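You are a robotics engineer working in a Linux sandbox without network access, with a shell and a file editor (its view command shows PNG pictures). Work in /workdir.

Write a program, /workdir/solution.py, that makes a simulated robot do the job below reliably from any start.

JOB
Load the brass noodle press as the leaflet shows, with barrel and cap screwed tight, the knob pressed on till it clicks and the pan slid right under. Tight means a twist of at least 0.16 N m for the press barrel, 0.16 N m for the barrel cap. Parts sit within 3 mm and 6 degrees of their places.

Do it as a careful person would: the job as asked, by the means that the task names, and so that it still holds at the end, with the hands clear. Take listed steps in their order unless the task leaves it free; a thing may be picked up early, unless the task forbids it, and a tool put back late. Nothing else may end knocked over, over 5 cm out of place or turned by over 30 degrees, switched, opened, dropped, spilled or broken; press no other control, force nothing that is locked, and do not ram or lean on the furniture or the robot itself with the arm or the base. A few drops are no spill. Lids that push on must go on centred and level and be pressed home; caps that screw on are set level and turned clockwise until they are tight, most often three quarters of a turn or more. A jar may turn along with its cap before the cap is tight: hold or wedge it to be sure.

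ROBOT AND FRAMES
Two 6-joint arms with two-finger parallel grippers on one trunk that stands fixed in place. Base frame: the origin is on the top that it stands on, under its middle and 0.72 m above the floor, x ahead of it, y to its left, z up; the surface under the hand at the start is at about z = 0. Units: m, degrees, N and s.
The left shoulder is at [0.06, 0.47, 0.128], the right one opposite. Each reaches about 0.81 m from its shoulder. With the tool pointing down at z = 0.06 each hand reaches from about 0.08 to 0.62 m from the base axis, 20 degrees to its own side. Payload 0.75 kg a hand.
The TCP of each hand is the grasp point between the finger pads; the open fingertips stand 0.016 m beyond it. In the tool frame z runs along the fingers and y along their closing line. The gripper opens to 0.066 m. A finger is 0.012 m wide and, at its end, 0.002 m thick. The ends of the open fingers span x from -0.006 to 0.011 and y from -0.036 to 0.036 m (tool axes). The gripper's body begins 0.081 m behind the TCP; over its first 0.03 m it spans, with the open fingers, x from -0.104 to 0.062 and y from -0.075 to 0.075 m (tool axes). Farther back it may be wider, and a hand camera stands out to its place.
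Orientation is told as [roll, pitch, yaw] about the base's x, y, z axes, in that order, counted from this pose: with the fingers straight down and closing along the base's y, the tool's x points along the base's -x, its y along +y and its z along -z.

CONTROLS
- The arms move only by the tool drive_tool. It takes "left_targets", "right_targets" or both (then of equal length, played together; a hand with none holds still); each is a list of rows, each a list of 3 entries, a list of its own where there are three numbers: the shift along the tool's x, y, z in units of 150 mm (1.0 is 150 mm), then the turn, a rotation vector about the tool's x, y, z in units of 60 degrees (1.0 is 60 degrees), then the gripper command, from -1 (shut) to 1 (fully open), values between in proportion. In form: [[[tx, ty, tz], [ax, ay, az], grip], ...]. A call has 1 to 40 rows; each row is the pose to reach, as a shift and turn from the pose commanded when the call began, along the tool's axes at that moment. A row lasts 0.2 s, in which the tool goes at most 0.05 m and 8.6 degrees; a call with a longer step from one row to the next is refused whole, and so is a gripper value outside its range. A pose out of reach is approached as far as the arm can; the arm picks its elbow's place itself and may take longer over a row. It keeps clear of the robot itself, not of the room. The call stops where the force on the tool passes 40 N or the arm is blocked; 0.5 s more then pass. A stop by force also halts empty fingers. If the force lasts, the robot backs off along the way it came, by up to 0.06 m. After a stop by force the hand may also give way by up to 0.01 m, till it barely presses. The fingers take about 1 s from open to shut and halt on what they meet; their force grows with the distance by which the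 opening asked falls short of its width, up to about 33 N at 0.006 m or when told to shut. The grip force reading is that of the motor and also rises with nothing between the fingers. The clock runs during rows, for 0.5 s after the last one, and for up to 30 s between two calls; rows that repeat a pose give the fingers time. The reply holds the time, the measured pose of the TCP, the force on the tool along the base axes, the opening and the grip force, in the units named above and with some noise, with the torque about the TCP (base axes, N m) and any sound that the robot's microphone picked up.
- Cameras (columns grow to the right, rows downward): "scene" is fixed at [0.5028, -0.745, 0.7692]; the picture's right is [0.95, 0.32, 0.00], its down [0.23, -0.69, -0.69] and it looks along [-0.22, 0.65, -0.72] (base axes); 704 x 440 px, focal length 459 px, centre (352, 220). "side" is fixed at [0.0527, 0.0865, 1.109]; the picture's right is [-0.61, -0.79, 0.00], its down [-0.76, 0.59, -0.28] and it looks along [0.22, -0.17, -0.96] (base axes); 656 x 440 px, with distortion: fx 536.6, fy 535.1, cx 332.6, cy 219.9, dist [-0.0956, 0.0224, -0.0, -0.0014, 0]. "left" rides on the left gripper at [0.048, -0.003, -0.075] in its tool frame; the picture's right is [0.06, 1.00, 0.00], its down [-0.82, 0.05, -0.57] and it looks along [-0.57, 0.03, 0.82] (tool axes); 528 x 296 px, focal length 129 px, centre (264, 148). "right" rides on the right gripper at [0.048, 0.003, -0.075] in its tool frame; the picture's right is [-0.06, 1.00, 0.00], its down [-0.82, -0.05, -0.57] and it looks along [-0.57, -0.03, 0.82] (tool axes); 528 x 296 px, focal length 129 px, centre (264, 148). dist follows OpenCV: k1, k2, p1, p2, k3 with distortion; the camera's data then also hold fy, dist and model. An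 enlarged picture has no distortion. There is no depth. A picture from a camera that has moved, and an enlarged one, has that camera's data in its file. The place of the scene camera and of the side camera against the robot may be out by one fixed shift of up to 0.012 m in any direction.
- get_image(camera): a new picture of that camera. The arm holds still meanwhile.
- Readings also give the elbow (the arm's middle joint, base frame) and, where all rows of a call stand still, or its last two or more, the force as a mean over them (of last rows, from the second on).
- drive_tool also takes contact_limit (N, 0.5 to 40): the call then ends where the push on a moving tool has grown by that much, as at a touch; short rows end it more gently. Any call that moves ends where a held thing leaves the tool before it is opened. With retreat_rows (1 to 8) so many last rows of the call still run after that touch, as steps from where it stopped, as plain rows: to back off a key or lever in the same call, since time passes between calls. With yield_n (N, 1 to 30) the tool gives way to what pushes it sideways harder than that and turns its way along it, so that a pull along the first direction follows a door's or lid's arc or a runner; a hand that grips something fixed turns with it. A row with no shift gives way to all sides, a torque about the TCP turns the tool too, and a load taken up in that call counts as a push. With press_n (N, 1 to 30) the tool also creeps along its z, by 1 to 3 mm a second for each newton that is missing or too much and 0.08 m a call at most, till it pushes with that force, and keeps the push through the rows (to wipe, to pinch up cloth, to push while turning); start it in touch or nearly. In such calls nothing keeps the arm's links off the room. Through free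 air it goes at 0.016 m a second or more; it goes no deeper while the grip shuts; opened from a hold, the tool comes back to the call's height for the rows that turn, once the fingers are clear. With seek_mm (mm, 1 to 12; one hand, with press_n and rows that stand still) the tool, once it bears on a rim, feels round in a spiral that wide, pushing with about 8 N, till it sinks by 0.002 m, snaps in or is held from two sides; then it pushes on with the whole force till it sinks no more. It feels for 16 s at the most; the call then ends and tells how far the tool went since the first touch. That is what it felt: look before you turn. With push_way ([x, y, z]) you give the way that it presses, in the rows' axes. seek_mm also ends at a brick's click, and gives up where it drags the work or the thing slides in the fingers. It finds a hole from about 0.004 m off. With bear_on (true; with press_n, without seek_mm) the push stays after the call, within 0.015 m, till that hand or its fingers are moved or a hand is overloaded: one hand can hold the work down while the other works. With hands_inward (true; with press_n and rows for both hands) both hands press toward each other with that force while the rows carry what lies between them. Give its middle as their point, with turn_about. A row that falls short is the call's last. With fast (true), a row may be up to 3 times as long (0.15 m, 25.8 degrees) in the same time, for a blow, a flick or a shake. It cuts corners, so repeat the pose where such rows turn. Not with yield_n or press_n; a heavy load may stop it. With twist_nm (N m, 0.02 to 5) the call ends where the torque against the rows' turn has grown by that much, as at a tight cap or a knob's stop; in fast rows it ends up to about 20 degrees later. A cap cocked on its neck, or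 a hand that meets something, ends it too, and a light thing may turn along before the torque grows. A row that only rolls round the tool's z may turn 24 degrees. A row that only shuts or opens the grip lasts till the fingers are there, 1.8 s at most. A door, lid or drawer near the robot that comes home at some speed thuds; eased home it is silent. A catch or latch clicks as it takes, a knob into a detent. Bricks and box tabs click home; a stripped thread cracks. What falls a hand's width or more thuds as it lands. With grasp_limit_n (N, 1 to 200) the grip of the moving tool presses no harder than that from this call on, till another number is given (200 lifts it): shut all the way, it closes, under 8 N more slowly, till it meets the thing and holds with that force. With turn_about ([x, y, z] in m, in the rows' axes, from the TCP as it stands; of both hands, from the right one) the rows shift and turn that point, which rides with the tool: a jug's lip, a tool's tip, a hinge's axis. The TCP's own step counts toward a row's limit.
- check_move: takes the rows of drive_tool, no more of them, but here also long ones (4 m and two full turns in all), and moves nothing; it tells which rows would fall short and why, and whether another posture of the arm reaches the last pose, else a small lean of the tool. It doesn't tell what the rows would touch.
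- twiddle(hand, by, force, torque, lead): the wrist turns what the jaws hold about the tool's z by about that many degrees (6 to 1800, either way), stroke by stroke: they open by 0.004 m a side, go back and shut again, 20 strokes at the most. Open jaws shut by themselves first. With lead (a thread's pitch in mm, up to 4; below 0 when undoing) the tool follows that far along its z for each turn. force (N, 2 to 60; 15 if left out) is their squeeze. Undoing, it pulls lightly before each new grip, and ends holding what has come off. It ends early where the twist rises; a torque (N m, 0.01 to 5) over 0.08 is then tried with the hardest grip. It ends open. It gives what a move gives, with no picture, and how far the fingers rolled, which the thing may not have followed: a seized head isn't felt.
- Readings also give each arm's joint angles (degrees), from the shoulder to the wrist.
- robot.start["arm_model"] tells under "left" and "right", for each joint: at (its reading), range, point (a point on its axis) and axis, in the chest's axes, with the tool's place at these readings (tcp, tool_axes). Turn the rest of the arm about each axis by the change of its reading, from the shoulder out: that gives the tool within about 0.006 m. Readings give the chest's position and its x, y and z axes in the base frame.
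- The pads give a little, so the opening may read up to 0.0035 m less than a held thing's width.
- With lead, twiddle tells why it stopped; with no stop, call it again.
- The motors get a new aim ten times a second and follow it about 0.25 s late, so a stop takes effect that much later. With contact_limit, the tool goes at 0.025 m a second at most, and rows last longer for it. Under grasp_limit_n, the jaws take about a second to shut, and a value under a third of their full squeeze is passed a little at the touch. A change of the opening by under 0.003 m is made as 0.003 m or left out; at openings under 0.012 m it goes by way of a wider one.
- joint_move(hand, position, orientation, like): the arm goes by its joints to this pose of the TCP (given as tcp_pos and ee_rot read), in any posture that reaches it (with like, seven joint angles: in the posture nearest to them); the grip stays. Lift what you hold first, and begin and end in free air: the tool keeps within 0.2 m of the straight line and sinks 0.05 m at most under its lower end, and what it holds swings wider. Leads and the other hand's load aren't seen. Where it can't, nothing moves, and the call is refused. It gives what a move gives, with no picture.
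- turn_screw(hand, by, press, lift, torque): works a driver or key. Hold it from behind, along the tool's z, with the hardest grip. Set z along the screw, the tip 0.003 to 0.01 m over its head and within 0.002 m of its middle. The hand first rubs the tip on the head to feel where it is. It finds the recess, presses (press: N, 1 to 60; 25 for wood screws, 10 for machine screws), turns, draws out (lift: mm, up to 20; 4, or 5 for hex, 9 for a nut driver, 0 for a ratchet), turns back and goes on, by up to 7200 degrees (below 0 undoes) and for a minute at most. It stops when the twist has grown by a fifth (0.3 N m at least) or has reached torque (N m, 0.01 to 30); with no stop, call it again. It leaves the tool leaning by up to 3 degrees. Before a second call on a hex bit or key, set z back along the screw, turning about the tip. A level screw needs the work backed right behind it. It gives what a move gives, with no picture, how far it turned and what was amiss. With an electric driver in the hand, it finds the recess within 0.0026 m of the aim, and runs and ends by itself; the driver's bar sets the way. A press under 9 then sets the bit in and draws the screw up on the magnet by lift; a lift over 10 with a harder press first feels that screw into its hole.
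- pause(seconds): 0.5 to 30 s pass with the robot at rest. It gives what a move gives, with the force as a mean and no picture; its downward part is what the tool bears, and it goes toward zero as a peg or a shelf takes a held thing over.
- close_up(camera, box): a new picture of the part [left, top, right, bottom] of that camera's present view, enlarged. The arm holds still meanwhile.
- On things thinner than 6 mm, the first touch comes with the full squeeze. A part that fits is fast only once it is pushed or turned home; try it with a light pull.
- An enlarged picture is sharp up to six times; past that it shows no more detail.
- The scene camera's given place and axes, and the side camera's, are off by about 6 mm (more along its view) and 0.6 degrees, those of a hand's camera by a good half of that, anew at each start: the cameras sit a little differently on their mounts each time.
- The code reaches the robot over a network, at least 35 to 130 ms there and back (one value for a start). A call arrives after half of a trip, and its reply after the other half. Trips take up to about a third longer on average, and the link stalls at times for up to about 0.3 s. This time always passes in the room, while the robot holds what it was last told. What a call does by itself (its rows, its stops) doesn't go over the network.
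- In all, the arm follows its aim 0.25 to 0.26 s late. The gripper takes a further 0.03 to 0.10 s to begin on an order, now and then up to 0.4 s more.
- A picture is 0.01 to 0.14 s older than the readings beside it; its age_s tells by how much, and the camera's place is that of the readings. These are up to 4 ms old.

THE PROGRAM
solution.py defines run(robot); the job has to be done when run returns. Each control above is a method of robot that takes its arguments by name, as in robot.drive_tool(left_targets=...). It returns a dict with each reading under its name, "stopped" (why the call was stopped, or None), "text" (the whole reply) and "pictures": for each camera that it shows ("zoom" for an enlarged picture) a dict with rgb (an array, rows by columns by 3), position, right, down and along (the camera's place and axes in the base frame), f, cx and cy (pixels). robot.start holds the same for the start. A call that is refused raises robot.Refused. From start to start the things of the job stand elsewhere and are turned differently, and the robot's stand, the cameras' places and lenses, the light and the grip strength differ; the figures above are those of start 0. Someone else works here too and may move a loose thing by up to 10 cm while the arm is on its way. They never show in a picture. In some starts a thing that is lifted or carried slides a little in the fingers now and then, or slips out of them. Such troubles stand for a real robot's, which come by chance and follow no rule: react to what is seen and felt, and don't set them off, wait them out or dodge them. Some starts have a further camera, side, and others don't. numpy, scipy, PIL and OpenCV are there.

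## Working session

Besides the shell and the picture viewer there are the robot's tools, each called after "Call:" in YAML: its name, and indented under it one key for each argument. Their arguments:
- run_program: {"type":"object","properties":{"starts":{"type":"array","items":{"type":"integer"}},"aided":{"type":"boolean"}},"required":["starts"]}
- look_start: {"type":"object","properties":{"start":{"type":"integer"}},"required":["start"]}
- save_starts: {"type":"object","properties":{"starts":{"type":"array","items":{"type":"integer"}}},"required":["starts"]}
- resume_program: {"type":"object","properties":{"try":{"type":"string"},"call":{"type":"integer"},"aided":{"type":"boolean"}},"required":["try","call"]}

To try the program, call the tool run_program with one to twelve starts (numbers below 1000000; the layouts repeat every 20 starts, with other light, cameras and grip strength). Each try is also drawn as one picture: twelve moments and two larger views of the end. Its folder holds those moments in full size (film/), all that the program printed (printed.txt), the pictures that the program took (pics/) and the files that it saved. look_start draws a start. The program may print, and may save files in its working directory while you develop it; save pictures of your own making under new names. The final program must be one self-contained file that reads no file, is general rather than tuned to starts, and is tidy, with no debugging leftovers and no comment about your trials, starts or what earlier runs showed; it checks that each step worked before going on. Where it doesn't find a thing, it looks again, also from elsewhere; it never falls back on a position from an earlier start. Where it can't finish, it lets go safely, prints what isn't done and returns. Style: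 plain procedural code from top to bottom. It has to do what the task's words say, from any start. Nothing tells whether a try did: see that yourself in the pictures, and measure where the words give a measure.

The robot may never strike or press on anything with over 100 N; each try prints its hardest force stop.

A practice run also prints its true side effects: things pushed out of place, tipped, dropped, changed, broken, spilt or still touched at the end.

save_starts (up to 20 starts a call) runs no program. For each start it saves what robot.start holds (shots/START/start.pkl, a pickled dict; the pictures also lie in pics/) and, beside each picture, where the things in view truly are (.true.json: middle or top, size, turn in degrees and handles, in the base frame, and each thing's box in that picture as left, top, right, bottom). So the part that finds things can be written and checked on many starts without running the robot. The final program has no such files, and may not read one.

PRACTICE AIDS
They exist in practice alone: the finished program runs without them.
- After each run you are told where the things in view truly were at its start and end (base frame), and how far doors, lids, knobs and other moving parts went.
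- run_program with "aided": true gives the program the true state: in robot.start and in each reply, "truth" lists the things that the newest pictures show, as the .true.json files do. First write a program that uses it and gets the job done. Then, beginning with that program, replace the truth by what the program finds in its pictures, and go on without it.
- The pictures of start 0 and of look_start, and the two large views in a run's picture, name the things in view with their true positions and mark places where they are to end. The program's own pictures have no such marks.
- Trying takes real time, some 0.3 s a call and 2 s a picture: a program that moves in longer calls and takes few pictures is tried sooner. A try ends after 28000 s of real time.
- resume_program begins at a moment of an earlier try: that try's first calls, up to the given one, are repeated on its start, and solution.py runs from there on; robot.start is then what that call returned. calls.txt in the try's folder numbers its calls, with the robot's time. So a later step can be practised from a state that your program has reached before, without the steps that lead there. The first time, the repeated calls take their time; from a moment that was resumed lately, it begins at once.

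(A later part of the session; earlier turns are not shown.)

```bash
cd /workdir && cat src/4_arm.py src/5_room.py src/6_look.py
```

```text
# ---------------------------------------------------------------- arms

SIDE = {"left": 1, "right": -1}
UPPER_ARM, FOREARM, HAND_LENGTH, ELBOW_KINK = 0.30594, 0.3, 0.1998, np.arctan2(0.06, 0.3)
LOWEST = np.array([-150, -90, 17, -150, 14, -170]) * DEG
HIGHEST = np.array([150, 62, 160, 150, 122, 170]) * DEG
FRICTION = np.array([0.16, 0.8, 0.5, 0.12, 0.24, 0.13]) * DEG
STIFFNESS = np.array([43, 265, 227, 10, 37, 10.4])
OPEN = 0.066
PAD = np.array([0.0027, 0, 0.009])


class Setback(Exception):
    """A step did not go as planned."""


def links(arm, joints):
    """The frames of forearm (at the elbow) and tool."""
    swing, shoulder, elbow, twist, bend, roll = np.moveaxis(joints, -1, 0)
    forearm = (shift(*arm["shoulder"]) @ turn(Z, swing) @ turn(Y, shoulder + ELBOW_KINK)
               @ shift(0, 0, UPPER_ARM) @ turn(Y, elbow - ELBOW_KINK))
    return forearm, (forearm @ shift(0, 0, FOREARM) @ turn(Z, twist) @ turn(Y, bend)
                     @ turn(Z, roll) @ shift(0, 0, HAND_LENGTH))


def tool_at(arm, joints):
    return links(arm, joints)[1]


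def joints_for(arm, tool):
    """The joint angles that give a tool pose; beyond reach, those of the stretched arm."""
    wrist = tool[..., :3, 3] - tool[..., :3, Z] * HAND_LENGTH - arm["shoulder"]
    swing = np.arctan2(wrist[..., Y], wrist[..., X])
    elbow = np.arccos(np.clip((norm(wrist) ** 2 - UPPER_ARM ** 2 - FOREARM ** 2) / (2 * UPPER_ARM * FOREARM), -1, 1))
    shoulder = (np.arctan2(norm(wrist[..., :2]), wrist[..., Z])
                - np.arctan2(FOREARM * np.sin(elbow), UPPER_ARM + FOREARM * np.cos(elbow)))
    rest = turn(Y, -shoulder - elbow) @ turn(Z, -swing) @ tool
    return np.stack([swing, shoulder - ELBOW_KINK, elbow + ELBOW_KINK, np.arctan2(rest[..., 1, 2], rest[..., 0, 2]),
                     lean_of(rest), np.arctan2(rest[..., 2, 1], -rest[..., 2, 0])], -1)


def slack(arm, joints):
    """How far the joints stay from the ends of their useful ranges; below 0 is out of reach."""
    read = joints - arm["offsets"]
    margin = np.minimum(read - LOWEST, HIGHEST - read)
    margin[..., 2] = np.minimum(margin[..., 2], joints[..., 2] - LOWEST[2])
    return margin.min(-1)


def read_pose(reply, hand):
    angles = Rotation.from_euler("xyz", reply[hand + "_ee_rot"], degrees=True)
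    return from_vector(np.r_[reply[hand + "_tcp_pos"], angles.as_rotvec()]) @ DOWN


def new_arm(robot, hand):
    start = robot.start
    shoulder = np.add(start["arm_model"][hand]["point"][1], start["chest position"])
    picture = start["pictures"][hand]
    arm = dict(robot=robot, hand=hand, shoulder=shoulder, offsets=np.zeros(6), mount=np.eye(4),
               camera=inv(read_pose(start, hand)) @ told_pose(picture), cast=colour_cast(picture),
               sightings=[], tips=None, way=np.zeros(6), drift=np.zeros(6), asked=OPEN, held=None, gripped=0.0,
               command=None)
    take_readings(arm, start)
    return arm


def take_readings(arm, reply):
    arm["read"] = joints_for(arm, read_pose(reply, arm["hand"]))
    arm["opening"], arm["force"] = reply[arm["hand"] + "_grip_width"], np.array(reply[arm["hand"] + "_ft_force"])


def true_joints(arm):
    return arm["read"] + arm["offsets"]


def true_tool(arm):
    return tool_at(arm, true_joints(arm))


def lead(arm, joints, way):
    """How far the command must lie beyond the joints, against gravity and friction."""
    forearm = -0.46 * DEG * np.sin(joints[1] + joints[2])
    sag = np.array([0, forearm - 1.25 * DEG * np.sin(joints[1] + ELBOW_KINK), forearm, 0, 0, 0])
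    return sag + arm["drift"] + FRICTION * way


def guess_command(arm):
    """After a call that set the command by itself, takes it to be what holds the arm here."""
    arm["way"] = np.zeros(6)
    arm["command"] = arm["read"] + lead(arm, arm["read"], arm["way"])


def reset_command(arm):
    """In free air, gives the arm a known command at the place where it is."""
    arm["drift"] = np.zeros(6)
    guess_command(arm)
    pose = tool_at(arm, arm["command"])
    angles = Rotation.from_matrix((pose @ DOWN)[:3, :3]).as_euler("xyz", degrees=True)
    take_readings(arm, arm["robot"].joint_move(hand=arm["hand"], position=pose[:3, 3].tolist(),
                                               orientation=angles.tolist()))


def has_lost(arm):
    return arm["held"] is not None and arm["opening"] < 0.6 * arm["gripped"]


def drive(arm, commands, **options):
    """Plays commanded joint angles, one row each, and returns the last reply."""
    for first in range(0, len(commands), 40):
        rows, part = [], commands[first:first + 40]
        for pose in inv(tool_at(arm, arm["command"])) @ tool_at(arm, np.array(part)):
            vector = to_vector(pose)
            rows.append([(vector[:3] / 0.15).tolist(), (vector[3:] / (60 * DEG)).tolist(),
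                         float(2 * arm["asked"] / OPEN - 1)])
        reply = arm["robot"].drive_tool(**{arm["hand"] + "_targets": rows}, **options)
        take_readings(arm, reply)
        arm["command"] = part[-1]
        # To keep clear of itself the robot cuts commands short; the joints then lag with no force to show for it.
        lag = abs(arm["command"] - arm["read"] - lead(arm, arm["read"], 0))[1:3].max()
        if reply["stopped"] or (norm(arm["force"]) < 9 and (lag > 2 * DEG or "out of reach" in reply["text"])):
            guess_command(arm)
        if reply["stopped"]:
            break
    if has_lost(arm):
        raise Setback(f"the {arm['held'][0]} slipped out of the fingers")
    return reply


def steps_between(arm, first, last, stride):
    """Joint angles from first (left out) to last, with the tool moving by stride at most."""
    count = 1
    while True:
        path = first + np.linspace(0, 1, count + 1)[:, None] * (last - first)
        poses = tool_at(arm, path)
        moves = np.array([to_vector(step) for step in inv(poses[:-1]) @ poses[1:]])
        excess = max(norm(moves[:, :3]).max() / stride, norm(moves[:, 3:]).max() / (7.5 * DEG))
        if excess <= 1:
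            return list(path[1:])
        count = max(count + 1, int(count * excess))


def follow(arm, path, stride=0.04, free=True, **options):
    """Moves through true joint angles. In free air it also learns how the joints trail."""
    commands, before, begin = [arm["command"]], arm["read"], arm["read"]
    for joints in np.array(path) - arm["offsets"]:
        moving = abs(joints - before) > 0.02 * DEG
        arm["way"] = np.where(moving, np.sign(joints - before), 0.5 * arm["way"])
        command = joints + lead(arm, joints, arm["way"])
        taut = before + lead(arm, before, arm["way"])
        if norm(joints - before) > 3 * DEG and norm(taut - commands[-1]) > 0.7 * DEG:
            commands += steps_between(arm, commands[-1], taut, 0.04)
        commands += steps_between(arm, commands[-1], command, stride if len(commands) > 1 else max(stride, 0.025))
        before = joints
    reply = drive(arm, commands[1:], **options)
    if reply["stopped"] and free:
        raise Setback(f"the {arm['hand']} arm was stopped: {reply['stopped']}")
    short = np.where(moving, joints - arm["read"], 0)
    if free and abs(short).max() > 2 * DEG and norm(arm["force"]) < 9:
        guess_command(arm)
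        reply = follow(arm, [path[-1]], stride, False)
    elif free:
        arm["drift"] = np.clip(arm["drift"] + 0.4 * short, -0.8 * DEG, 0.8 * DEG)
    return reply


def straight(arm, goal, begin=None):
    """True joint angles along the straight line from the tool's pose to the goal."""
    begin = true_tool(arm) if begin is None else begin
    vector = to_vector(inv(begin) @ goal)
    count = int(max(norm(vector[:3]) / 0.015, norm(vector[3:]) / (5 * DEG))) + 1
    return joints_for(arm, np.array([begin @ from_vector(vector * (k + 1) / count) for k in range(count)]))


def go_straight(arm, goal, stride=0.025, **options):
    return follow(arm, straight(arm, goal), stride, **options)


def steer(arm, move, point):
    """Shifts the command for a point of the tool. The wrist, which sticks least, makes the level part."""
    joints, tool = true_joints(arm), true_tool(arm)
    wrist = apply(tool, [0, 0, -HAND_LENGTH])
    lever = apply(tool, point) - wrist
    swing = np.array([-move[Y], move[X], 0]) / lever[Z]
    swung = shift(*wrist) @ from_vector(np.r_[0, 0, move[Z] - np.cross(swing, lever)[Z], swing]) @ shift(*-wrist) @ tool
    step, before = joints_for(arm, swung) - joints, arm["way"]
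    arm["way"] = np.where((abs(step) > 0.1 * DEG) & [0, 1, 1, 0, 0, 0] & (move[Z] < 0), np.sign(step), before)
    return drive(arm, [arm["command"] + step + 0.6 * FRICTION * (arm["way"] - before)])


def creep(arm, goal, point, gate=0.0, step=0.002, give=0.006):
    """Lowers a point of the tool in short steps to where the goal has it. Returns the height left.

    The point is kept on the goal's vertical, the more strictly the nearer it comes to the
    gate's height over the goal. The descent ends where the tool, bearing on something, falls
    behind by about give.
    """
    target, behind, waits = apply(goal, point), 0.0, 0
    while True:
        off = apply(true_tool(arm), point) - target
        if off[Z] < 0.0007 or behind > give * np.interp(arm["force"][Z], (4, 7, 18), (3, 1, 0)):
            return off[Z]
        astray = norm(off[:2]) > 0.0008 + 0.3 * abs(off[Z] - gate) and off[Z] > gate - 0.002 and waits < 4
        waits = waits + 1 if astray else 0
        down = 0.0 if astray else min(max(step, 0.3 * abs(off[Z] - gate)), 3 * step, max(off[Z], 0.0012))
        gain = 0.4 + 0.5 * ramp(norm(off[:2]), 0.0007, 0.002) if off[Z] > gate - 0.002 else 0.3
        if steer(arm, np.r_[-gain * off[:2], -down], point)["stopped"]:
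            raise Setback(f"the {arm['hand']} hand ran into something")
        behind = max(behind + down - (off[Z] + target[Z] - apply(true_tool(arm), point)[Z]), -0.002)


def make_up(arm, goal):
    """Adds to the command most of what the joints fall short of a pose."""
    short = joints_for(arm, goal) - true_joints(arm)
    drive(arm, steps_between(arm, arm["command"], arm["command"] + 0.75 * short, 0.02))


def close_in(arm, goal):
    """Goes to a pose in free air, as exactly as the joints allow."""
    go_straight(arm, goal, 0.012)
    for _ in range(4):
        if norm(true_tool(arm)[:3, 3] - goal[:3, 3]) > 0.0015:
            make_up(arm, goal)


def push(arm, joints, force):
    """Sets the command so far beyond true joint angles that the pads, if held there, push with a force."""
    pads = apply(tool_at(arm, joints + 1e-4 * np.eye(7, 6)), [PAD])[:, 0]
    command = joints - arm["offsets"] + lead(arm, joints, 0) + (pads[:6] - pads[6]) / 1e-4 @ force / STIFFNESS
    arm["way"] = np.zeros(6)
    return drive(arm, steps_between(arm, arm["command"], command, 0.02) + [command])


def relax(arm):
    """Takes back whatever the arm is pushing with."""
    push(arm, true_joints(arm), np.zeros(3))


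def roll(arm, angle):
    """Turns the last joint alone. Returns the twist that it then bears."""
    count = int(abs(angle) / (20 * DEG)) + 1
    reply = drive(arm, [arm["command"] + np.eye(6)[5] * angle * (k + 1) / count for k in range(count)])
    if reply["stopped"]:
        raise Setback(f"the {arm['hand']} wrist was stopped: {reply['stopped']}")
    return 0.5 * (reply[arm["hand"] + "_moment"][Z] + STIFFNESS[5] * (arm["command"] - arm["read"])[5])


def set_grip(arm, opening, force=200):
    """Opens or shuts the fingers with the arm at rest."""
    arm["asked"] = float(np.clip(opening, 0, OPEN))
    return drive(arm, [arm["command"]] * 2, grasp_limit_n=force)


# ---------------------------------------------------------------- keeping clear

def rod(radius, low, high):
    return (-radius, radius, -radius, radius, low, high, radius)


# Hulls are boxes (x from, to, y from, to, z from, to) with upright edges rounded by a radius.
HULLS = {
    "stand": [(-42, 42, -70, 70, 74, 90, 0), (-85, 62, -78, 78, 0, 14, 0), (-40, 40, 46, 64, 0, 90, 0),
              (-40, 40, -64, -46, 0, 90, 0), (-15, 15, -105, 105, 0, 9, 0), rod(23.5, 90, 97)],
    "die cup": [rod(19, 0, 17)],
    "dough": [rod(15, 0, 45)],
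    "barrel": [rod(28, 0, 14.4), rod(23, 0, 80)],
    "piston": [rod(19, 0, 11), rod(5, 0, 88)],
    "cap": [rod(28, 0, 16.4)],
    "knob": [rod(14, 0, 15), rod(21, 15, 31)],
    "pan": [(-50, 50, -43, 43, 0, 40, 9), (-99, -50, -6, 6, 18, 38, 0)],
    "leaflet": [(0, 120, -210, 210, 0, 306, 0)],
    "saucer": [rod(43, 0, 6)],
    "colander": [rod(85, 0, 45), rod(105, 0, 80), rod(122, 80, 125), rod(150, 115, 127)],
    "pole": [rod(18, 0, 900)],
    "pole foot": [rod(50, 0, 43), (-36, 36, -36, 36, 0, 58, 4), rod(32, 0, 98)],
    "arm base": [rod(105, 0, 25), rod(70, 0, 170)],
    "forearm": [rod(45, -60, 340)],
    "hand": [(-9, 16, -40, 40, -25, 16, 0), (-20, 29, -48, 48, -81, -25, 0), (-31, 64, -76, 76, -120, -68, 20),
             (-115, 0, -28, 28, -155, -92, 0), rod(42, -240, -110)],
}
POLE = shift(0, 0, 0.09) @ turn(Y, -16 * DEG)


def hand_balls(opening):
    """Balls (x, y, z, radius) that fill the gripper, in the tool frame."""
    balls = [(x, y, -90, 19) for x in (-12, 12) for y in range(-57, 58, 19)]
    balls += [(50, 0, -79, 14), (34, 0, -94, 12), (-38, 0, -128, 20), (-60, 0, -128, 20)]
    balls += [(x, y, z, 16) for x, z in [(-76, -136), (-87, -124), (-98, -112)] for y in (-11, 11)]
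    balls += [(0, 0, z, 42) for z in (-130, -165, -200)]
    for z in np.linspace(14.3, -70, 13):
        low, high, thick = (np.interp(z, FINGER[:, 0], column) for column in FINGER.T[1:])
        balls += [(x, side * (opening / MM / 2 + y), z, 1) for x in np.linspace(low + 1, high - 1, 3)
                  for y in (1, thick - 1) for side in (1, -1)]
    return np.array(balls) * MM


def skin(name, spacing):
    """Points spread over a thing's edges."""
    edges = SHAPES[name]["edges"]
    points = (edges[:, 0] + np.linspace(0, 1, 25)[:, None, None] * (edges[:, 1] - edges[:, 0])).reshape(-1, 3)
    return points[np.unique(np.round(points / spacing), axis=0, return_index=True)[1]]


def distance_to(points, name, pose):
    """The distance of points from a thing's hull, below 0 inside it."""
    local, nearest = apply(inv(pose), points) / MM, np.inf
    for *spans, radius in HULLS[name]:
        low, high = np.reshape(spans, (3, 2)).T
        beyond = abs(local - (low + high) / 2) - (high - low) / 2 + [radius, radius, 0]
        across = norm(np.maximum(beyond[..., :2], 0)) + np.minimum(beyond[..., :2].max(-1), 0) - radius
        both = np.stack([across, beyond[..., Z]], -1)
        nearest = np.minimum(nearest, norm(np.maximum(both, 0)) + np.minimum(both.max(-1), 0))
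    return nearest * MM


def obstacles(world, skip=()):
    fixed = [("pole", POLE), ("pole foot", np.eye(4))]
    fixed += [("arm base", shift(*arm["shoulder"][:2], 0)) for arm in world["arms"].values()]
    return fixed + [(name, pose) for name, pose in world["things"].items() if name not in skip]


def other_arm(world, arm):
    return next(other for other in world["arms"].values() if other is not arm)


def clearance(world, arm, joints, balls, skip=()):
    """For each set of true joint angles, the least gap between arm and room."""
    forearm, tool = links(arm, np.atleast_2d(joints))
    points = np.concatenate([apply(tool, balls[:, :3]), apply(forearm, np.outer([0.1, 0.17, 0.24], [0, 0, 1]))], 1)
    radii = np.r_[balls[:, 3], [0.04] * 3]
    gaps = points[..., Z] + 0.006 * (radii < 0.002)
    other = other_arm(world, arm)
    for name, pose in [*obstacles(world, skip), *zip(("forearm", "hand"), links(other, true_joints(other)))]:
        near = norm(points - pose[:3, 3]).min(1) < norm(np.abs(HULLS[name]).max(0)[:6].reshape(3, 2).max(1)) * MM + 0.1
        gaps[near] = np.minimum(gaps[near], distance_to(points[near], name, pose))
    return np.minimum((gaps - radii).min(1), 0.05)


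def arm_balls(arm):
    """The balls of the hand, and points on what it holds as balls of no size."""
    points = apply(arm["held"][1], skin(arm["held"][0], 0.012)) if arm["held"] else np.zeros((0, 3))
    return np.concatenate([hand_balls(arm["opening"]), np.pad(points, [(0, 0), (0, 1)])])


def find_route(world, arm, ends, wide):
    """The shortest free route between two sets of true joint angles, over a cloud of waypoints; or None.

    Away from the ends it keeps a gap as wide as given to everything.
    """
    balls, random = arm_balls(arm), np.random.default_rng(int(wide / MM))
    gaps, spots = clearance(world, arm, ends, balls), tool_at(arm, ends)[:, :3, 3]

    def free(joints):
        away = norm(tool_at(arm, joints)[:, None, :3, 3] - spots)
        return clearance(world, arm, joints, balls) > np.minimum((gaps - 0.002 + 4 * wide * away).min(1), wide)

    def passable(first, last):
        path = np.array(steps_between(arm, first, last, 0.012))
        return all(free(path[k::4]).all() for k in (2, 0, 1, 3) if k < len(path))

    @lru_cache(None)
    def linked(i, j):
        return i == j or passable(points[i], points[j])

    if passable(*ends):
        return ends[1:]
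    shares = np.clip(random.uniform(-0.7, 1.7, (240, 1)) + np.eye(6)[5] * random.normal(0, 0.4, (240, 1)), 0, 1)
    sideways = 0.6 + 2 * norm(spots[1] - spots[0])
    offsets = random.normal((0, 0, 0.9), (sideways, sideways, 0.6), (240, 3)) * random.uniform(0.02, 0.16, (240, 1))
    points = joints_for(arm, shift(*offsets.T) @ tool_at(arm, ends[0] + shares * (ends[1] - ends[0])))
    points = np.concatenate([ends, points[(slack(arm, points) > 0) & free(points)]])
    lengths = norm((points[:, None] - points) * [1, 1, 1, 0.6, 0.6, 0.2]) + 0.05 * (1 - np.eye(len(points)))
    order = np.argsort(lengths[0, :, None] + lengths + lengths[1], axis=None)
    for i, j in zip(*np.unravel_index(order, lengths.shape)):
        if linked.cache_info().misses < 600 and linked(0, i) and linked(j, 1) and linked(i, j):
            return points[[k for k in dict.fromkeys((i, j, 1)) if k != 0]]
    return None


def travel(world, arm, goal):
    """Moves the tool to a pose through free air."""
    ends = np.array([true_joints(arm), joints_for(arm, goal)])
    if slack(arm, ends[1]) < -2 * DEG:
        raise Setback(f"the {arm['hand']} arm cannot reach the place")
    for wide in (0.025, 0.018, 0.013, 0.009):
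        route = find_route(world, arm, ends, wide)
        if route is not None:
            return follow(arm, route, 0.045 if arm["held"] is None else 0.035)
    raise Setback(f"the {arm['hand']} arm has no free way")


def parking(arm):
    return hand_pose(0.24, 0.48 * SIDE[arm["hand"]], 0.3)


def is_parked(arm):
    return norm(true_tool(arm)[:3, 3] - parking(arm)[:3, 3]) < 0.05


def park(world, arm):
    if not is_parked(arm):
        travel(world, arm, parking(arm))


# ---------------------------------------------------------------- looking

RING = np.array([0, 0, 0.097])


def corners(name, pose, margin=0.0):
    """The corners of a box round a thing."""
    points = SHAPES[name]["faces"].reshape(-1, 3)
    spans = zip(points.min(0) - margin, points.max(0) + margin)
    return apply(pose, np.stack(np.meshgrid(*spans), -1).reshape(-1, 3))


def bodies(world, skip=()):
    """Shapes and poses of all things, the held ones too."""
    held = {arm["held"][0]: true_tool(arm) @ arm["held"][1] for arm in world["arms"].values() if arm["held"]}
    return [(SHAPES[name], pose) for name, pose in {**world["things"], **held}.items() if name not in skip]


def post(radius, low, high):
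    return lathe([(0, low), (radius, low), (radius, high), (0, high)], ROBOT, 10)


def robot_covers(world, looking=None):
    """Rough bodies of the robot, but for the arm whose camera is looking."""
    covers = [(post(52, 0, 45), np.eye(4)), (post(36, 45, 98), np.eye(4)), (post(22, 0, 580), POLE),
              (block((-150, -90), (-70, 70), (660, 750), ROBOT), np.eye(4))]
    for arm in world["arms"].values():
        joints = true_joints(arm)
        forearm, tool = links(arm, joints)
        upper_arm = shift(*arm["shoulder"]) @ turn(Z, joints[0]) @ turn(Y, joints[1])
        covers += [(post(*size), shift(*arm["shoulder"][:2], 0)) for size in [(112, 0, 22), (72, 0, 160)]]
        if arm is not looking:
            covers += [(post(42, 0, 320), upper_arm), (post(52, -70, 110), forearm), (post(32, 110, 320), forearm),
                       (post(58, -210, -65), tool), (block((-115, 0), (-30, 30), (-155, -90), ROBOT), tool),
                       (fingers(arm["opening"]), tool)]
    return covers


def enlarge(robot, camera, pose, points):
    """A new picture of the part of the camera's view that holds the points, or of all of it."""
    lens = view_of(robot.start["pictures"][camera], pose, np.float32(1))
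    low, high = np.zeros(2), lens["size"]
    if points is not None:
        spots = np.clip(project(lens, points), low, high)
        size = lens["size"] * np.clip(np.max((np.ptp(spots, axis=0) + 8) / lens["size"]), 1 / 6, 1)
        low = np.clip((spots.min(0) + spots.max(0) - size) / 2, 0, lens["size"] - size)
        high = low + size
    return robot.close_up(camera=camera, box=[float(value) for value in (*low, *high)])["pictures"]["zoom"]


def look(world, arm, points=None):
    """A view from the hand's camera, enlarged round the points."""
    camera = arm["camera"] @ arm["mount"]
    picture = enlarge(arm["robot"], arm["hand"], true_tool(arm) @ camera, points)
    read = joints_for(arm, told_pose(picture) @ inv(arm["camera"]))
    tool = tool_at(arm, read + arm["offsets"])
    covers = robot_covers(world, arm) + [(fingers(arm["opening"]), tool)]
    return dict(view_of(picture, tool @ camera, arm["cast"], covers), read=read, tool=tool)


def look_fixed(world, camera, points=None):
    """A view from a fixed camera, enlarged round the points."""
    pose, cast_of_camera = world["cameras"][camera]
    return view_of(enlarge(world["robot"], camera, pose, points), pose, cast_of_camera, robot_covers(world))


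def viewpoint(world, arm, target, distance, heading=0.0, tilt=20 * DEG):
    """A free tool pose from which the camera has the target clear of the fingers.

    Distance, heading (counted from the arm's own direction) and tilt are kept as nearly as can be.
    """
    bearing = np.arctan2(*(target - arm["shoulder"])[[Y, X]])
    headings, tilts = np.mgrid[-120:121:15, 0:71:7].reshape(2, -1) * DEG
    for away in distance + np.array([0, 0.05, 0.1]):
        sight = arm["camera"][:3, 3] + away * np.array([-np.sin(10 * DEG), 0, np.cos(10 * DEG)])
        poses = shift(*target) @ hand_pose(0, 0, 0, bearing + headings, tilts) @ shift(*-sight)
        joints = joints_for(arm, poses)
        good = (slack(arm, joints) > 3 * DEG) & (clearance(world, arm, joints, arm_balls(arm)) > 0.03)
        if good.any():
            return poses[good][np.argmin(np.hypot(headings - heading, 2 * (tilts - tilt))[good])]
    raise Setback(f"the {arm['hand']} arm has no place to look from")


def calibrate(world):
    """Finds the stand's place, the joints' offsets and the cameras' mounts that best explain all sightings."""
    arms, stand = list(world["arms"].values()), world["things"]["stand"]
    scales = np.r_[[1.2 * DEG] * 3, [3 * DEG] * 3, [3 * MM] * 3, [0.35 * DEG] * 3]

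    def placed(values):
        return shift(*values[:2], 0) @ stand @ turn(Z, values[2])

    def misses(values):
        rows = [values[:3] / [0.03, 0.03, 0.2]]
        for arm, own in zip(arms, values[3:].reshape(-1, 12)):
            camera = arm["camera"] @ from_vector(own[6:])
            rows.append(own / scales)
            if arm["tips"] is not None:
                rows.append((apply(inv(camera), PAD) - arm["tips"]) / (0.5 * MM))
            if arm["sightings"]:
                read, seen, weight = map(np.array, zip(*arm["sightings"]))
                errors = inv(placed(values) @ shift(*RING)) @ tool_at(arm, read + own[:6]) @ camera @ seen
                errors = np.c_[errors[:, :3, 3], Rotation.from_matrix(errors[:, :3, :3]).as_rotvec()]
                errors = np.einsum("nij,nj->ni", weight, errors)
                rows.append((errors / (1 + norm(errors)[:, None] ** 2 / 25) ** 0.25).ravel())
        return np.concatenate(rows)

    begin = np.concatenate([np.zeros(3)] + [np.r_[arm["offsets"], to_vector(arm["mount"])] for arm in arms])
    values = least_squares(misses, begin, x_scale=0.01, max_nfev=12).x
    for arm, own in zip(arms, values[3:].reshape(-1, 12)):
        arm["offsets"], arm["mount"] = own[:6], from_vector(own[6:])
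    change = placed(values) @ inv(stand)
    world["things"] = {name: change @ pose for name, pose in world["things"].items()}
    world["cameras"] = {name: (change @ pose, gains) for name, (pose, gains) in world["cameras"].items()}


def fit_stand(world, view, rough=False):
    """Fits the stand to a view, whose camera may be centimetres off if rough."""
    stand, others = world["things"]["stand"], bodies(world, ["stand"])
    if rough:
        stand = slide(view, SHAPES["stand"], stand, 0.08, open_part(view, others))[0]
    spread = np.array([0.01, 0.01, 0.01, 0.03, 0.03, 0.03]) * (3 if rough else 0.5)
    return fit([view], SHAPES["stand"], stand, spread, 0.02 if rough else 0.004, others, stand @ shift(*RING))


def sight_stand(world, arm, rough=False):
    """Looks at the stand and learns from it where the hand is. Tells whether it saw the stand."""
    view = look(world, arm, corners("stand", world["things"]["stand"], 0.04 if rough else 0.003))
    found = fit_stand(world, view, rough)
    if found["score"] < 0.5 or found["count"] < 60:
        return False
    doubt = np.linalg.inv(found["known"]) + np.diag([0.25 * MM] * 3 + [0.1 * DEG] * 3) ** 2
    weight = np.linalg.cholesky(np.linalg.inv(doubt)).T
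    arm["sightings"].append((view["read"], inv(view["pose"]) @ found["pose"] @ shift(*RING), weight))
    calibrate(world)
    return True


def sight_fingers(world, arm):
    """Measures where the camera has the open fingers' pads."""
    tips = fingers(arm["opening"], FINGER[-2:], BLACK)
    view = look(world, arm, apply(true_tool(arm), [(0.012, y, -0.005) for y in (-0.046, 0.046)]))
    view["covers"] = [(fingers(arm["opening"], FINGER[:-1], BLACK), view["tool"])]
    found = fit([view], tips, view["tool"], [0.004] * 3 + [0.003] * 3, 0.004, pivot=view["tool"] @ shift(*PAD))
    if found["score"] > 0.35:
        arm["tips"] = apply(inv(view["pose"]) @ found["pose"], PAD)


def find_stand(view):
    """The best fit of the stand to a view's patches of wood."""
    usable, best = open_part(view, []), dict(score=0.0)
    for place, width in patches(view, WOOD, usable, 0.06):
        for heading in (0, 20 * DEG, -20 * DEG) if width > 0.05 else ():
            pose, match = slide(view, SHAPES["stand"], shift(*place[:2], 0) @ turn(Z, heading), 0.1, usable)
            found = fit([view], SHAPES["stand"], pose, [0.03, 0.03, 0.02, 0.03, 0.03, 0.2], 0.02)
            if match > 0.3 and found["score"] > best["score"]:
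                best = found
    return best


def register_camera(world, camera):
    """Corrects a fixed camera's pose by where it sees the stand."""
    stand, (pose, cast_of_camera) = world["things"]["stand"], world["cameras"][camera]
    view = look_fixed(world, camera, corners("stand", stand, 0.035))
    rough = slide(view, SHAPES["stand"], stand, 0.06, open_part(view, []))[0]
    found = fit([view], SHAPES["stand"], rough, [0.025] * 3 + [0.01] * 3, 0.015)
    if found["score"] > 0.45:
        world["cameras"][camera] = stand @ inv(found["pose"]) @ pose, cast_of_camera


def get_bearings(world):
    """Finds the stand, and by it the true places of both hands and of all cameras."""
    arms = list(world["arms"].values())
    for arm in arms:
        reset_command(arm)
        park(world, arm)
    found = max((find_stand(look_fixed(world, camera)) for camera in world["cameras"]), key=lambda f: f["score"])
    for arm, x in [(arm, x) for x in (0.3, 0.18, 0.42) for arm in arms]:
        if found["score"] < 0.55:
            travel(world, arm, viewpoint(world, arm, np.array([x, 0, 0.05]), 0.4))
            found = find_stand(look(world, arm))
            park(world, arm)
    if found["score"] < 0.55:
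        raise Setback("the stand is nowhere to be seen")
    world["things"]["stand"] = shift(*found["pose"][:2, 3], 0) @ turn(Z, heading_of(found["pose"]))
    for arm in arms:
        sight_fingers(world, arm)
        for distance, heading, tilt in [(0.36, 0, 25), (0.3, 60, 14), (0.25, 0, 0), (0.27, -50, 28), (0.22, 0, 42),
                                        (0.32, 30, 35), (0.32, -30, 7), (0.3, 0, 21)]:
            if len(arm["sightings"]) < 5:
                target = apply(world["things"]["stand"], [0, 0, 0.06])
                travel(world, arm, viewpoint(world, arm, target, distance, heading * DEG, tilt * DEG))
                sight_stand(world, arm, rough=len(arm["sightings"]) < 3)
        if len(arm["sightings"]) < 3:
            raise Setback(f"the {arm['hand']} camera does not make out the stand")
        park(world, arm)
    for camera in world["cameras"]:
        register_camera(world, camera)


def new_world(robot):
    cameras = {name: (told_pose(picture), colour_cast(picture))
               for name, picture in robot.start["pictures"].items() if name not in SIDE}
    return dict(robot=robot, arms={hand: new_arm(robot, hand) for hand in SIDE}, cameras=cameras, things={},
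                fitted=set(), overviews=0, shunned=[], last_grip=[])
```

```bash
cd /workdir && cat src/7_find.py
```

```text
# ---------------------------------------------------------------- finding things

ON_TABLE = np.array([0.01, 0.01, 0.0005, 0.003, 0.003, 0.3])
# Things of no telling colour are found by their level edges, at these heights.
RIMS = {"pan": (0.039,), "colander": (0.125,), "leaflet": (0.0, 0.264)}
# Heights of the level faces on which a part may lie.
FLOORS = {"saucer": (0.006,), "stand": (0.014, 0.09)}
CELL, FIRST_CELL, CELLS = 0.0025, np.array([-0.2, -0.75]), (460, 600)
# Places (x, y, heading, tilt) from which the left hand overlooks the table; the right one mirrors them.
LOOKOUTS = [[(0.3, 0.32, 90, 0), (0.3, 0.22, 90, 24)],
            [(0.15, 0.2, 30, 0), (0.38, 0.15, 120, 10)],
            [(0.2, 0.4, 0, 15), (0.2, 0.12, 60, 20)]]
PARTS = ["die cup", "dough", "barrel", "piston", "cap", "knob", "pan"]


def table_cells(height):
    """A fine grid of points on a level plane."""
    cells = np.stack(np.meshgrid(*map(np.arange, CELLS)), -1) * CELL + FIRST_CELL
    return np.dstack([cells, np.full(cells.shape[:2], height)])


def in_sight(view, mask, points):
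    """Pixels of a grid of points, and 1 for each point that lies in the open part of the view."""
    near = apply(inv(view["pose"]), points)
    spots = pixels(view, near)
    return spots, np.uint8(np.all((spots > 0) & (spots < view["size"]), -1) & (near[..., Z] > 0.03)) * sample(mask, spots)


def peaks(votes, count):
    """Place and vote of the best cells that lie apart from each other."""
    found = []
    for _ in range(count):
        _, vote, _, cell = cv2.minMaxLoc(votes)
        found.append((np.array(cell) * CELL + FIRST_CELL, vote))
        cv2.circle(votes, cell, 16, 0, -1)
    return found


def edge_field(views, masks, height):
    """The views' edges laid on a level plane, as a map of cosine and sine of twice their direction."""
    total, count = 0, 1.0
    for view, mask in zip(views, masks):
        spots, seen = in_sight(view, mask, table_cells(height))
        seen = cv2.erode(seen, np.ones((3, 3), np.uint8))
        dy, dx = np.gradient(sample(cv2.GaussianBlur(np.log(view["rgb"][..., 2] + 20), (0, 0), 1), spots))
        weight = seen / (dx * dx + dy * dy + 0.06 ** 2)
        total, count = total + np.dstack([dx * dx - dy * dy, 2 * dx * dy]) * weight[..., None], count + seen
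    return cv2.GaussianBlur(np.float32(total / count[..., None]), (0, 0), 1.2)


def rim_guesses(views, masks, name):
    """The poses at which most of a thing's level edges lie on the views' edges."""
    body, lean = SHAPES[name], LEANS[name][0]
    fields, found = [edge_field(views, masks, height) for height in RIMS[name]], []
    for heading in {"pan": range(0, 360, 6), "leaflet": range(-24, 25, 2)}.get(name, [0]):
        edges = apply(at_rest(name, (0, 0), lean, heading * DEG), body["edges"][body["sharp"]])
        half, votes = int(abs(edges[..., :2]).max() / CELL) + 2, 0
        for field, height in zip(fields, RIMS[name]):
            stencil = np.zeros((2 * half + 1, 2 * half + 1, 2), np.float32)
            for ends in edges[np.all(abs(edges[..., Z] - height) < 0.002, 1)][..., :2]:
                twice = 2 * np.arctan2(*(ends[1] - ends[0])[::-1])
                if norm(ends[1] - ends[0]) > 0.004:
                    cv2.line(stencil, *np.round(ends / CELL + half).astype(int).tolist(), (-np.cos(twice), -np.sin(twice)))
            votes = votes + sum(cv2.filter2D(field[..., k], -1, stencil[..., k], borderType=cv2.BORDER_CONSTANT)
                                for k in range(2)) / np.sum(stencil ** 2) / len(fields)
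        found += [(at_rest(name, place, lean, heading * DEG), vote) for place, vote in peaks(votes, 2)]
    return found


def streaks(views, masks, height, way):
    """For each cell of a level plane, how many views show a thin streak through it, and how many see the cell."""
    cells, votes = table_cells(height), 0.0
    for view, mask in zip(views, masks):
        light, across = np.log(view["rgb"] + 20), 0.008 * unit(np.cross(cells - view["pose"][:3, 3], way))
        (first, one), (last, other) = [in_sight(view, mask, cells + side * across) for side in (-1, 1)]
        left, *inner, right = [sample(light, first + k * (last - first)) for k in (0, 0.32, 0.5, 0.68, 1)]
        streak = norm(inner - (left + right) / 2).max(0) - norm(left - right) / 2
        votes = votes + np.dstack([one * other * ramp(streak, 0.07, 0.35), one * other])
    return votes * within_reach(cells)[..., None]


def rod_guesses(views, masks, lean):
    """Poses at which the piston's rod lies on a thin streak in the views, as it does in any light."""
    if lean == 0:
        votes = sum(streaks(views, masks, height, [0, 0, 1]) for height in (0.02, 0.035, 0.05, 0.065, 0.08))
        return [(at_rest("piston", place, 0), vote) for place, vote in peaks(votes[..., 0] / (votes[..., 1] + 8), 6)]
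    found = []
    for heading in SPINS[:12]:
        way = turn(Z, heading)[:3, X]
        across = streaks(views, masks, 0.011, way)
        votes = sum(np.roll(across, np.round(k * way[[Y, X]]).astype(int), (0, 1)) for k in range(-12, 13, 6))
        found += [(at_rest("piston", place, lean, heading), vote)
                  for place, vote in peaks(votes[..., 0] / (votes[..., 1] + 8), 2)]
    return [(at_rest("piston", apply(pose, [0, 0, along]), lean, heading_of(pose) + swap), vote)
            for pose, vote in best_of("piston", found, 2) for along in np.arange(0.017, 0.072, 0.009)
            for swap in (0, np.pi)]


def floor_at(world, place):
    """The height of the face that a part over a place lies on."""
    return max([0.0] + [floor for name in FLOORS if name in world["things"] for floor in FLOORS[name]
                        if distance_to([*place[:2], floor], name, world["things"][name]) < 0.001])


def paint_vote(views, masks, name, pose):
    """How well a thing at a pose matches the paints in all views together. One view alone counts for little."""
    matches = [paint_match(view, SHAPES[name], pose, 0.004, mask) for view, mask in zip(views, masks)]
    return sum(table.max() for table, _, _ in matches) / (sum(share for _, _, share in matches) + 0.8)


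def paint_guesses(world, views, masks, name, leans, floors):
    """Poses at which a thing would match patches of its paint, from the views that show each patch best."""
    body, groups, found = SHAPES[name], [], []
    size = norm(np.ptp(body["faces"], axis=(0, 1)))
    paint, height = body["paint"][0], apply(at_rest(name, (0, 0), leans[0]), middle_of(name))[Z]
    if name == "piston":
        paint, height = WHITE, 0.01
    seen = [(norm(place - view["pose"][:3, 3]) / view["f"], k, place, floor)
            for k, view in enumerate(views) for floor in floors
            for place, width in patches(view, paint, masks[k], floor + height)
            if 0.18 < width / size < 0.9 and floor_at(world, place) == floor]
    for _, k, place, floor in sorted(seen, key=lambda entry: entry[0]):
        near = [group for group in groups if norm(group[0][1] - place) < 0.3 * size and group[0][2] == floor]
        if near:
            near[0].append((k, place, floor))
        else:
            groups.append([(k, place, floor)])
    for k, place, floor in [entry for group in groups for entry in group[:2]]:
        for lean in leans:
            slid = [slide(views[k], body, at_rest(name, place, lean, heading * DEG, floor), 0.3 * size, masks[k])
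                    for heading in range(0, 360, 30 if lean % 180 else 360)]
            found += [pose for pose, match in sorted(slid, key=lambda entry: -entry[1])[:3] if match > 0.05]
    return [(pose, paint_vote(views, masks, name, pose)) for pose in found]


def alike(name, one, other):
    """Tells whether two poses of a thing are nearly the same."""
    points = np.array([(0, 0, 0), 2 * middle_of(name)] + [(-0.1, 0, 0)] * (name == "pan"))
    return norm(apply(one, points) - apply(other, points)).max() < 0.2 * norm(np.ptp(SHAPES[name]["faces"], axis=(0, 1)))


def best_of(name, guesses, count):
    """The best guesses that differ from each other."""
    chosen = []
    for pose, match in sorted(guesses, key=lambda guess: -guess[1]):
        if len(chosen) < count and match > 0.05 and not any(alike(name, pose, other) for other, _ in chosen):
            chosen.append((pose, match))
    return chosen


def merit_of(views, masks, name, found, vote):
    """How well the views bear out a fit. The piston is told by its outline alone, for its paint changes with light."""
    if name == "piston":
        return found["score"] * found["count"] / (found["count"] + 20) - 0.2
    vote = vote if name in RIMS else paint_vote(views, masks, name, found["pose"])
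    unusual = abs(lean_of(found["pose"]) / DEG - LEANS[name][0]) > 10
    return 0.5 * (max(vote, 0) + found["score"]) - 0.04 * unusual


def search(world, views, name, leans, support="saucer"):
    """The merit and the pose of the fit that the views bear out best for a thing.

    With the saucer as the support it looks on the table too.
    """
    body, others, on_table = SHAPES[name], bodies(world, [name, "saucer"]), support == "saucer"
    hiding = bodies(world, [name] if name == "piston" and on_table else [name, support])
    if support == "stand":
        hiding.append((post(24, 90, 97), world["things"]["stand"]))
    masks = [open_part(view, hiding) for view in views]
    if name in RIMS:
        guesses = rim_guesses(views, masks, name)
    else:
        guesses = paint_guesses(world, views, masks, name, leans, FLOORS[support] + (0.0,) * on_table)
    guesses = best_of(name, guesses, 3 + 3 * len(leans))
    if name == "piston" and on_table:
        guesses += [guess for lean in leans for guess in rod_guesses(views, masks, lean)]
    results = [(0.0, None)]
    for pose, vote in guesses:
        showing = [view for view, mask in zip(views, masks) if paint_match(view, body, pose, 0, mask)[2] > 0.25]
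        if showing:
            found = fit(showing, body, pose, ON_TABLE, 0.03 if name == "leaflet" else 0.008, others)
            results.append((merit_of(views, masks, name, found, vote), found["pose"]))
    return max(results, key=lambda result: result[0])


def overview(world):
    """Views of the whole table from the fixed cameras and from both hands, each time from other places."""
    lookouts = LOOKOUTS[world["overviews"] % len(LOOKOUTS)]
    world["overviews"] += 1
    views = [look_fixed(world, camera, tile) for camera in world["cameras"] for tile in
             [None] + [[(x, y + side, 0) for x in (0, 0.6) for side in (-0.27, 0.27)] for y in (-0.25, 0.25)]]
    for hand, arm in world["arms"].items():
        for x, y, heading, tilt in lookouts:
            try:
                travel(world, arm, hand_pose(x, y * SIDE[hand], 0.3, -heading * DEG * SIDE[hand], tilt * DEG))
            except Setback:
                continue
            views += [look(world, arm, apply(true_tool(arm), [(u, v * k, 0.225) for u in (0.11, -0.12) for v in (-0.06, 0.33)]))
                      for k in (-1, 1)]
        park(world, arm)
    return views


def survey(world, names, fallen=False):
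    """Finds the named things. For a missing part it looks again from elsewhere.

    A part that is missing or may have fallen is sought at any lean, and on the stand too.
    """
    for name in names:
        world["things"].pop(name, None)
    views = []
    for step in range(len(LOOKOUTS)):
        views += overview(world)
        for name in [name for name in names if name not in world["things"]]:
            anyhow = (fallen or step > 0) and name not in RIMS and name in PARTS
            leans = LEANS[name] if anyhow or name == "dough" else LEANS[name][:1]
            merit, pose = max((search(world, views, name, leans, support) for support in list(FLOORS)[:1 + anyhow]),
                              key=lambda result: result[0])
            if merit > 0.34:
                world["things"][name] = pose
        if all(name in world["things"] for name in names if name in PARTS):
            return
```

```bash
cd /workdir && cat src/8_handle.py
```

```text
# ---------------------------------------------------------------- planning grips

# For each part: height of the pads on its axis, its width there, and the grip's force.
GRIPS = {"die cup": (0.016, 0.038, 200), "dough": (0.034, 0.03, 3), "barrel": (0.055, 0.0458, 200),
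         "piston": (0.072, 0.0098, 200), "cap": (0.012, 0.0556, 200), "knob": (0.022, 0.042, 200),
         "pan": (0.026, 0.014, 200)}
TILTS = np.arange(-142.5, 143, 7.5) * DEG


def grips(name):
    """Tool poses in a part's frame, by kind and spin. The spins of one kind hold a round part alike."""
    height = GRIPS[name][0]
    if name == "pan":
        tilts, flips = np.arange(-22.5, 61, 7.5) * DEG, turn(Z, np.array([0, np.pi]))[:, None]
        return (hand_pose(-0.065, 0, height, 0, tilts) @ flips @ shift(*-PAD)).reshape(-1, 1, 4, 4)
    heights = np.where((abs(TILTS) > 91 * DEG) & (name in HOLES), 2 * middle_of(name)[Z] - height, height)
    return hand_pose(0, 0, heights[:, None], SPINS[None], TILTS[:, None]) @ shift(*-PAD)


def open_width(name):
    return min(GRIPS[name][1] + (0.02 if name == "pan" else 0.03), OPEN)


def effort(world, arm, name, poses, choices):
    """How awkward each of the grips is for taking a part through the poses; inf where it cannot."""
    tools = np.array([pose @ choices for pose in poses])
    joints = joints_for(arm, tools)
    room, tilt = slack(arm, joints).min(0), lean_of(tools[0] @ DOWN)
    good = (room > 1 * DEG) & (np.abs(np.diff(joints, axis=0)).max((0, -1)) < 60 * DEG) & (tilt < 80 * DEG)
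    gaps = np.zeros(room.shape)
    if good.any():
        gaps[good] = clearance(world, arm, joints[:, good].reshape(-1, 6), hand_balls(open_width(name)),
                               [name]).reshape(len(tools), -1).min(0)
    cost = (ramp(room, 15 * DEG, 0) ** 2 + 2 * ramp(joints[..., 2].min(0), 70 * DEG, 17 * DEG) ** 2
            + 2 * ramp(gaps, 0.025, 0) ** 2 + tilt ** 2 + 3 * abs(tools[0, ..., Z, Y])
            + 0.1 * abs(joints[0, ..., 3]) + 0.1 * abs(joints[0, ..., 5]))
    for tool in world["shunned"]:
        apart = inv(tool) @ tools[0]
        angle = np.arccos(np.clip((np.trace(apart, axis1=-2, axis2=-1) - 2) / 2, -1, 1))
        cost += 1.5 * ramp(norm(apart[..., :3, 3]), 0.05, 0.03) * ramp(angle, 55 * DEG, 20 * DEG)
    return np.where(good & (gaps > 0.002), cost, np.inf)


def best_grip(world, arm, name, poses, choices):
    costs = effort(world, arm, name, poses, choices)
    if not np.isfinite(costs.min()):
        raise Setback(f"the {arm['hand']} hand has no grip for the {name}")
    grip = choices[np.unravel_index(np.argmin(costs), costs.shape)]
    world["last_grip"] = [poses[0] @ grip]
    return grip


def lifting(pose):
    return [pose, raised(pose, 0.05)]


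def efforts(world, name, poses):
    """The least effort for each arm and kind of grip."""
    return np.array([effort(world, arm, name, poses, grips(name)).min(1) for arm in world["arms"].values()])


def rest_places(world, name, lean):
    """Poses on the table with room for a part and a hand, the handiest first."""
    spots = np.stack(np.meshgrid(np.arange(0.08, 0.46, 0.02), np.arange(-0.4, 0.41, 0.02), [0.0]), -1).reshape(-1, 3)
    others = obstacles(world, [name])
    gaps = np.min([distance_to(spots, *thing) for thing in others], 0)
    chosen = []
    for k in np.argsort(0.15 * abs(spots[:, Y]) + 0.1 * abs(spots[:, X] - 0.22) - np.minimum(gaps, 0.11)):
        if gaps[k] > 0.04 and all(norm(spots[k] - spot) > 0.08 for spot in chosen):
            chosen.append(spots[k])
    headings = range(0, 360, 45 if lean or name == "pan" else 360)
    places = [at_rest(name, spot, lean, heading * DEG) for spot in chosen[:7] for heading in headings]
    points = skin(name, 0.012)
    return [place for place in places if min(distance_to(apply(place, points), *thing).min() for thing in others) > 0.02]


def plan(world, name, way):
    """Chooses arm and kind of grip to take a part along a way.

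    Where no single grip does that well, it also gives a place to put the part down in between.
    """
    pose = world["things"][name]
    first, last = efforts(world, name, lifting(pose)), efforts(world, name, way)
    costs, rest = first + last, None
    least, floor = costs.min(), first.min() + last.min()
    for lean in (0, *[lean for lean in LEANS[name] if abs(lean - 90) < 30 and lean_of(pose) > 45 * DEG]):
        for place in rest_places(world, name, lean) if least > floor + 3 else ():
            between = efforts(world, name, lifting(place))
            total = (first + between).min() + (between + last).min() + 1
            if total < least:
                least, costs, rest = total, first + between, place
    if not np.isfinite(least):
        raise Setback(f"no hand can take the {name} from where it is")
    which, kind = np.unravel_index(np.argmin(costs), costs.shape)
    return list(world["arms"].values())[which], kind, rest


# ---------------------------------------------------------------- taking and leaving

def refit(world, arm, name, reach):
    """Looks at a part and corrects its pose, which may be off by reach. Returns the view."""
    body, guesses, others = SHAPES[name], [world["things"][name]], bodies(world, [name])
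    view = look(world, arm, corners(name, guesses[0], 1.5 * reach))
    if reach > 0.005 and name != "pan":
        guesses.append(slide(view, body, guesses[0], reach, open_part(view, bodies(world, [name, "saucer"])))[0])
    spread = [reach, reach, 0.001, 0.008, 0.008, 0.15]
    found = max((fit([view], body, pose, spread, 0.5 * reach, others) for pose in guesses), key=lambda f: f["score"])
    if found["score"] < 0.4:
        raise Setback(f"the {name} is not where it was")
    world["things"][name] = found["pose"]
    return view


def load_shape(arm):
    """The held part's body. The dough is as thin as the fingers have squeezed it."""
    name, pose = arm["held"]
    thin = min(arm["opening"] / GRIPS[name][1], 1) if name == "dough" else 1
    return moved(SHAPES[name], inv(pose) @ np.diag([1, thin, 1, 1]) @ pose)


def fit_load(world, arm, views, tool):
    """Measures how the held part sits in the fingers. Where the views do not show it, the last measure stands."""
    name, pose = arm["held"]
    body, others, best = load_shape(arm), bodies(world, [name]), dict(score=0.0)
    for size in (1, 3):
        if best["score"] < 0.6:
            spread = [0.002 * size, 0.001, 0.002 * size, 0.012, 0.04 * size, 0.02]
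            found = fit(views, body, tool @ pose, spread, 0.003 * size, others, tool @ shift(*PAD))
            best = found if found["score"] > best["score"] + 0.05 else best
    if best["score"] > 0.35:
        arm["held"] = name, inv(tool) @ best["pose"]


def see_load(world, arm):
    name, pose = arm["held"]
    view = look(world, arm, corners(name, true_tool(arm) @ pose, 0.008))
    fit_load(world, arm, [view], view["tool"])
    arm["held"] = name, inv(view["tool"]) @ right_way_round([view], name, view["tool"] @ arm["held"][1])


def reach_round(world, arm, name, grip):
    """Brings the open fingers down on both sides of a part, looking at it on the way."""
    things = world["things"]
    tool = things[name] @ grip
    above = corners(name, things[name])[:, Z].max() - apply(tool, PAD)[Z] + 0.02
    arm["asked"] = open_width(name)
    travel(world, arm, raised(tool, above + 0.015))
    for height, reach in [(above, 0.005), (0.008, 0.004)]:
        refit(world, arm, name, reach)
        creep(arm, raised(things[name] @ grip, height), PAD, step=0.004, give=0.012)
    refit(world, arm, name, 0.003)
    if creep(arm, things[name] @ grip, PAD) > (0.007 if name == "pan" else 0.003):
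        raise Setback(f"the fingers do not get round the {name}")


def grasp(world, arm, name):
    """Shuts the fingers on a part and checks its width."""
    _, width, force = GRIPS[name]
    pose = inv(true_tool(arm)) @ world["things"][name]
    set_grip(arm, 0, force)
    if not width - (0.009 if name == "dough" else 0.005) < arm["opening"] < width + 0.003:
        raise Setback(f"the fingers missed the {name}")
    gripped = [-0.065 * (name == "pan"), 0, GRIPS[name][0]]
    arm["held"], arm["gripped"] = (name, shift(0, -apply(pose, gripped)[Y], 0) @ pose), arm["opening"]
    del world["things"][name]


def lift(world, arm):
    """Lifts the held part straight up until it is clear of everything."""
    name, pose = arm["held"]
    points = apply(true_tool(arm) @ pose, skin(name, 0.012))
    for height in (0.04, 0.06, 0.08):
        if min(distance_to(points + [0, 0, height], *thing).min() for thing in obstacles(world)) > 0.007:
            break
    go_straight(arm, raised(true_tool(arm), height), 0.01)


def take(world, arm, name, kind):
    """Grips a part and lifts it. Tells whether it did so and the part lay the way round that it was thought to."""
    things = world["things"]
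    axis, tool = things[name][:3, Z], things[name] @ best_grip(world, arm, name, lifting(things[name]), grips(name)[kind])
    bearing = np.arctan2(*(tool[:3, 3] - arm["shoulder"])[[Y, X]])
    heading = (heading_of(tool @ DOWN) - bearing + np.pi) % (2 * np.pi) - np.pi
    arm["asked"] = OPEN
    travel(world, arm, viewpoint(world, arm, apply(things[name], middle_of(name)), 0.22, heading, lean_of(tool @ DOWN)))
    view = refit(world, arm, name, 0.02)
    things[name] = right_way_round([view], name, things[name])
    if things[name][:3, Z] @ axis < 0:
        return False
    reach_round(world, arm, name, best_grip(world, arm, name, lifting(things[name]), grips(name)[kind]))
    grasp(world, arm, name)
    lift(world, arm)
    see_load(world, arm)
    return (true_tool(arm) @ arm["held"][1])[:3, Z] @ axis > 0


def release(world, arm):
    name, pose = arm["held"]
    world["things"][name], arm["held"] = true_tool(arm) @ pose, None
    set_grip(arm, open_width(name))


def let_go(world, arm):
    """Opens the fingers and lifts them off the part."""
    release(world, arm)
    go_straight(arm, raised(true_tool(arm), 0.035), 0.01)


def holds(arm):
    """The tool's poses in the held part's frame; a round part may be spun."""
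    name, pose = arm["held"]
    return turn(Z, np.zeros(1) if name == "pan" else SPINS) @ inv(pose)


def carry(world, arm, way):
    """Brings the held part to the last pose of a way, spun so that the arm can go the rest of it."""
    travel(world, arm, way[-1] @ best_grip(world, arm, arm["held"][0], way, holds(arm)))


def tool_for(arm, pose, tool):
    """The tool pose that gives the held part a pose, a round part spun as it is at the given tool pose."""
    name, held = arm["held"]
    return pose @ turn(Z, 0 if name == "pan" else heading_of(levelled(inv(pose) @ tool @ held))) @ inv(held)


def put_down(world, arm, place):
    name = arm["held"][0]
    carry(world, arm, lifting(place))
    see_load(world, arm)
    goal = tool_for(arm, place, true_tool(arm))
    go_straight(arm, raised(goal, 0.012), 0.01)
    creep(arm, raised(goal, -0.001 if name == "dough" else -0.005), PAD)
    let_go(world, arm)
    pose = world["things"][name]
    world["things"][name] = raised(pose, place[Z, 3] - pose[Z, 3])


def fetch(world, name, way):
    """Gets a part into a hand that can take it along the way, and brings it to the way's last pose."""
    for _ in range(6):
        for arm in world["arms"].values():
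            if arm["held"] and np.isfinite(effort(world, arm, name, way, holds(arm)).min()):
                carry(world, arm, way)
                return arm
            if arm["held"]:
                put_aside(world, arm)
        if name == "dough":
            ends = [world["things"][name], end_for_end(name, world["things"][name])]
            world["things"][name] = min(ends, key=lambda end: (efforts(world, name, lifting(end))
                                                               + efforts(world, name, way)).min() + lean_of(end))
        arm, kind, rest = plan(world, name, way)
        park(world, other_arm(world, arm))
        if take(world, arm, name, kind) and rest is not None:
            put_down(world, arm, rest)
    raise Setback(f"no grip brings the {name} to the press")


def put_aside(world, arm):
    """Puts the held part down on a free spot of the table."""
    name = arm["held"][0]
    for place in [place for lean in LEANS[name] for place in rest_places(world, name, lean)]:
        if np.isfinite(effort(world, arm, name, lifting(place), holds(arm)).min()):
            return put_down(world, arm, place)
    raise Setback(f"there is no place to put the {name} down")
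```

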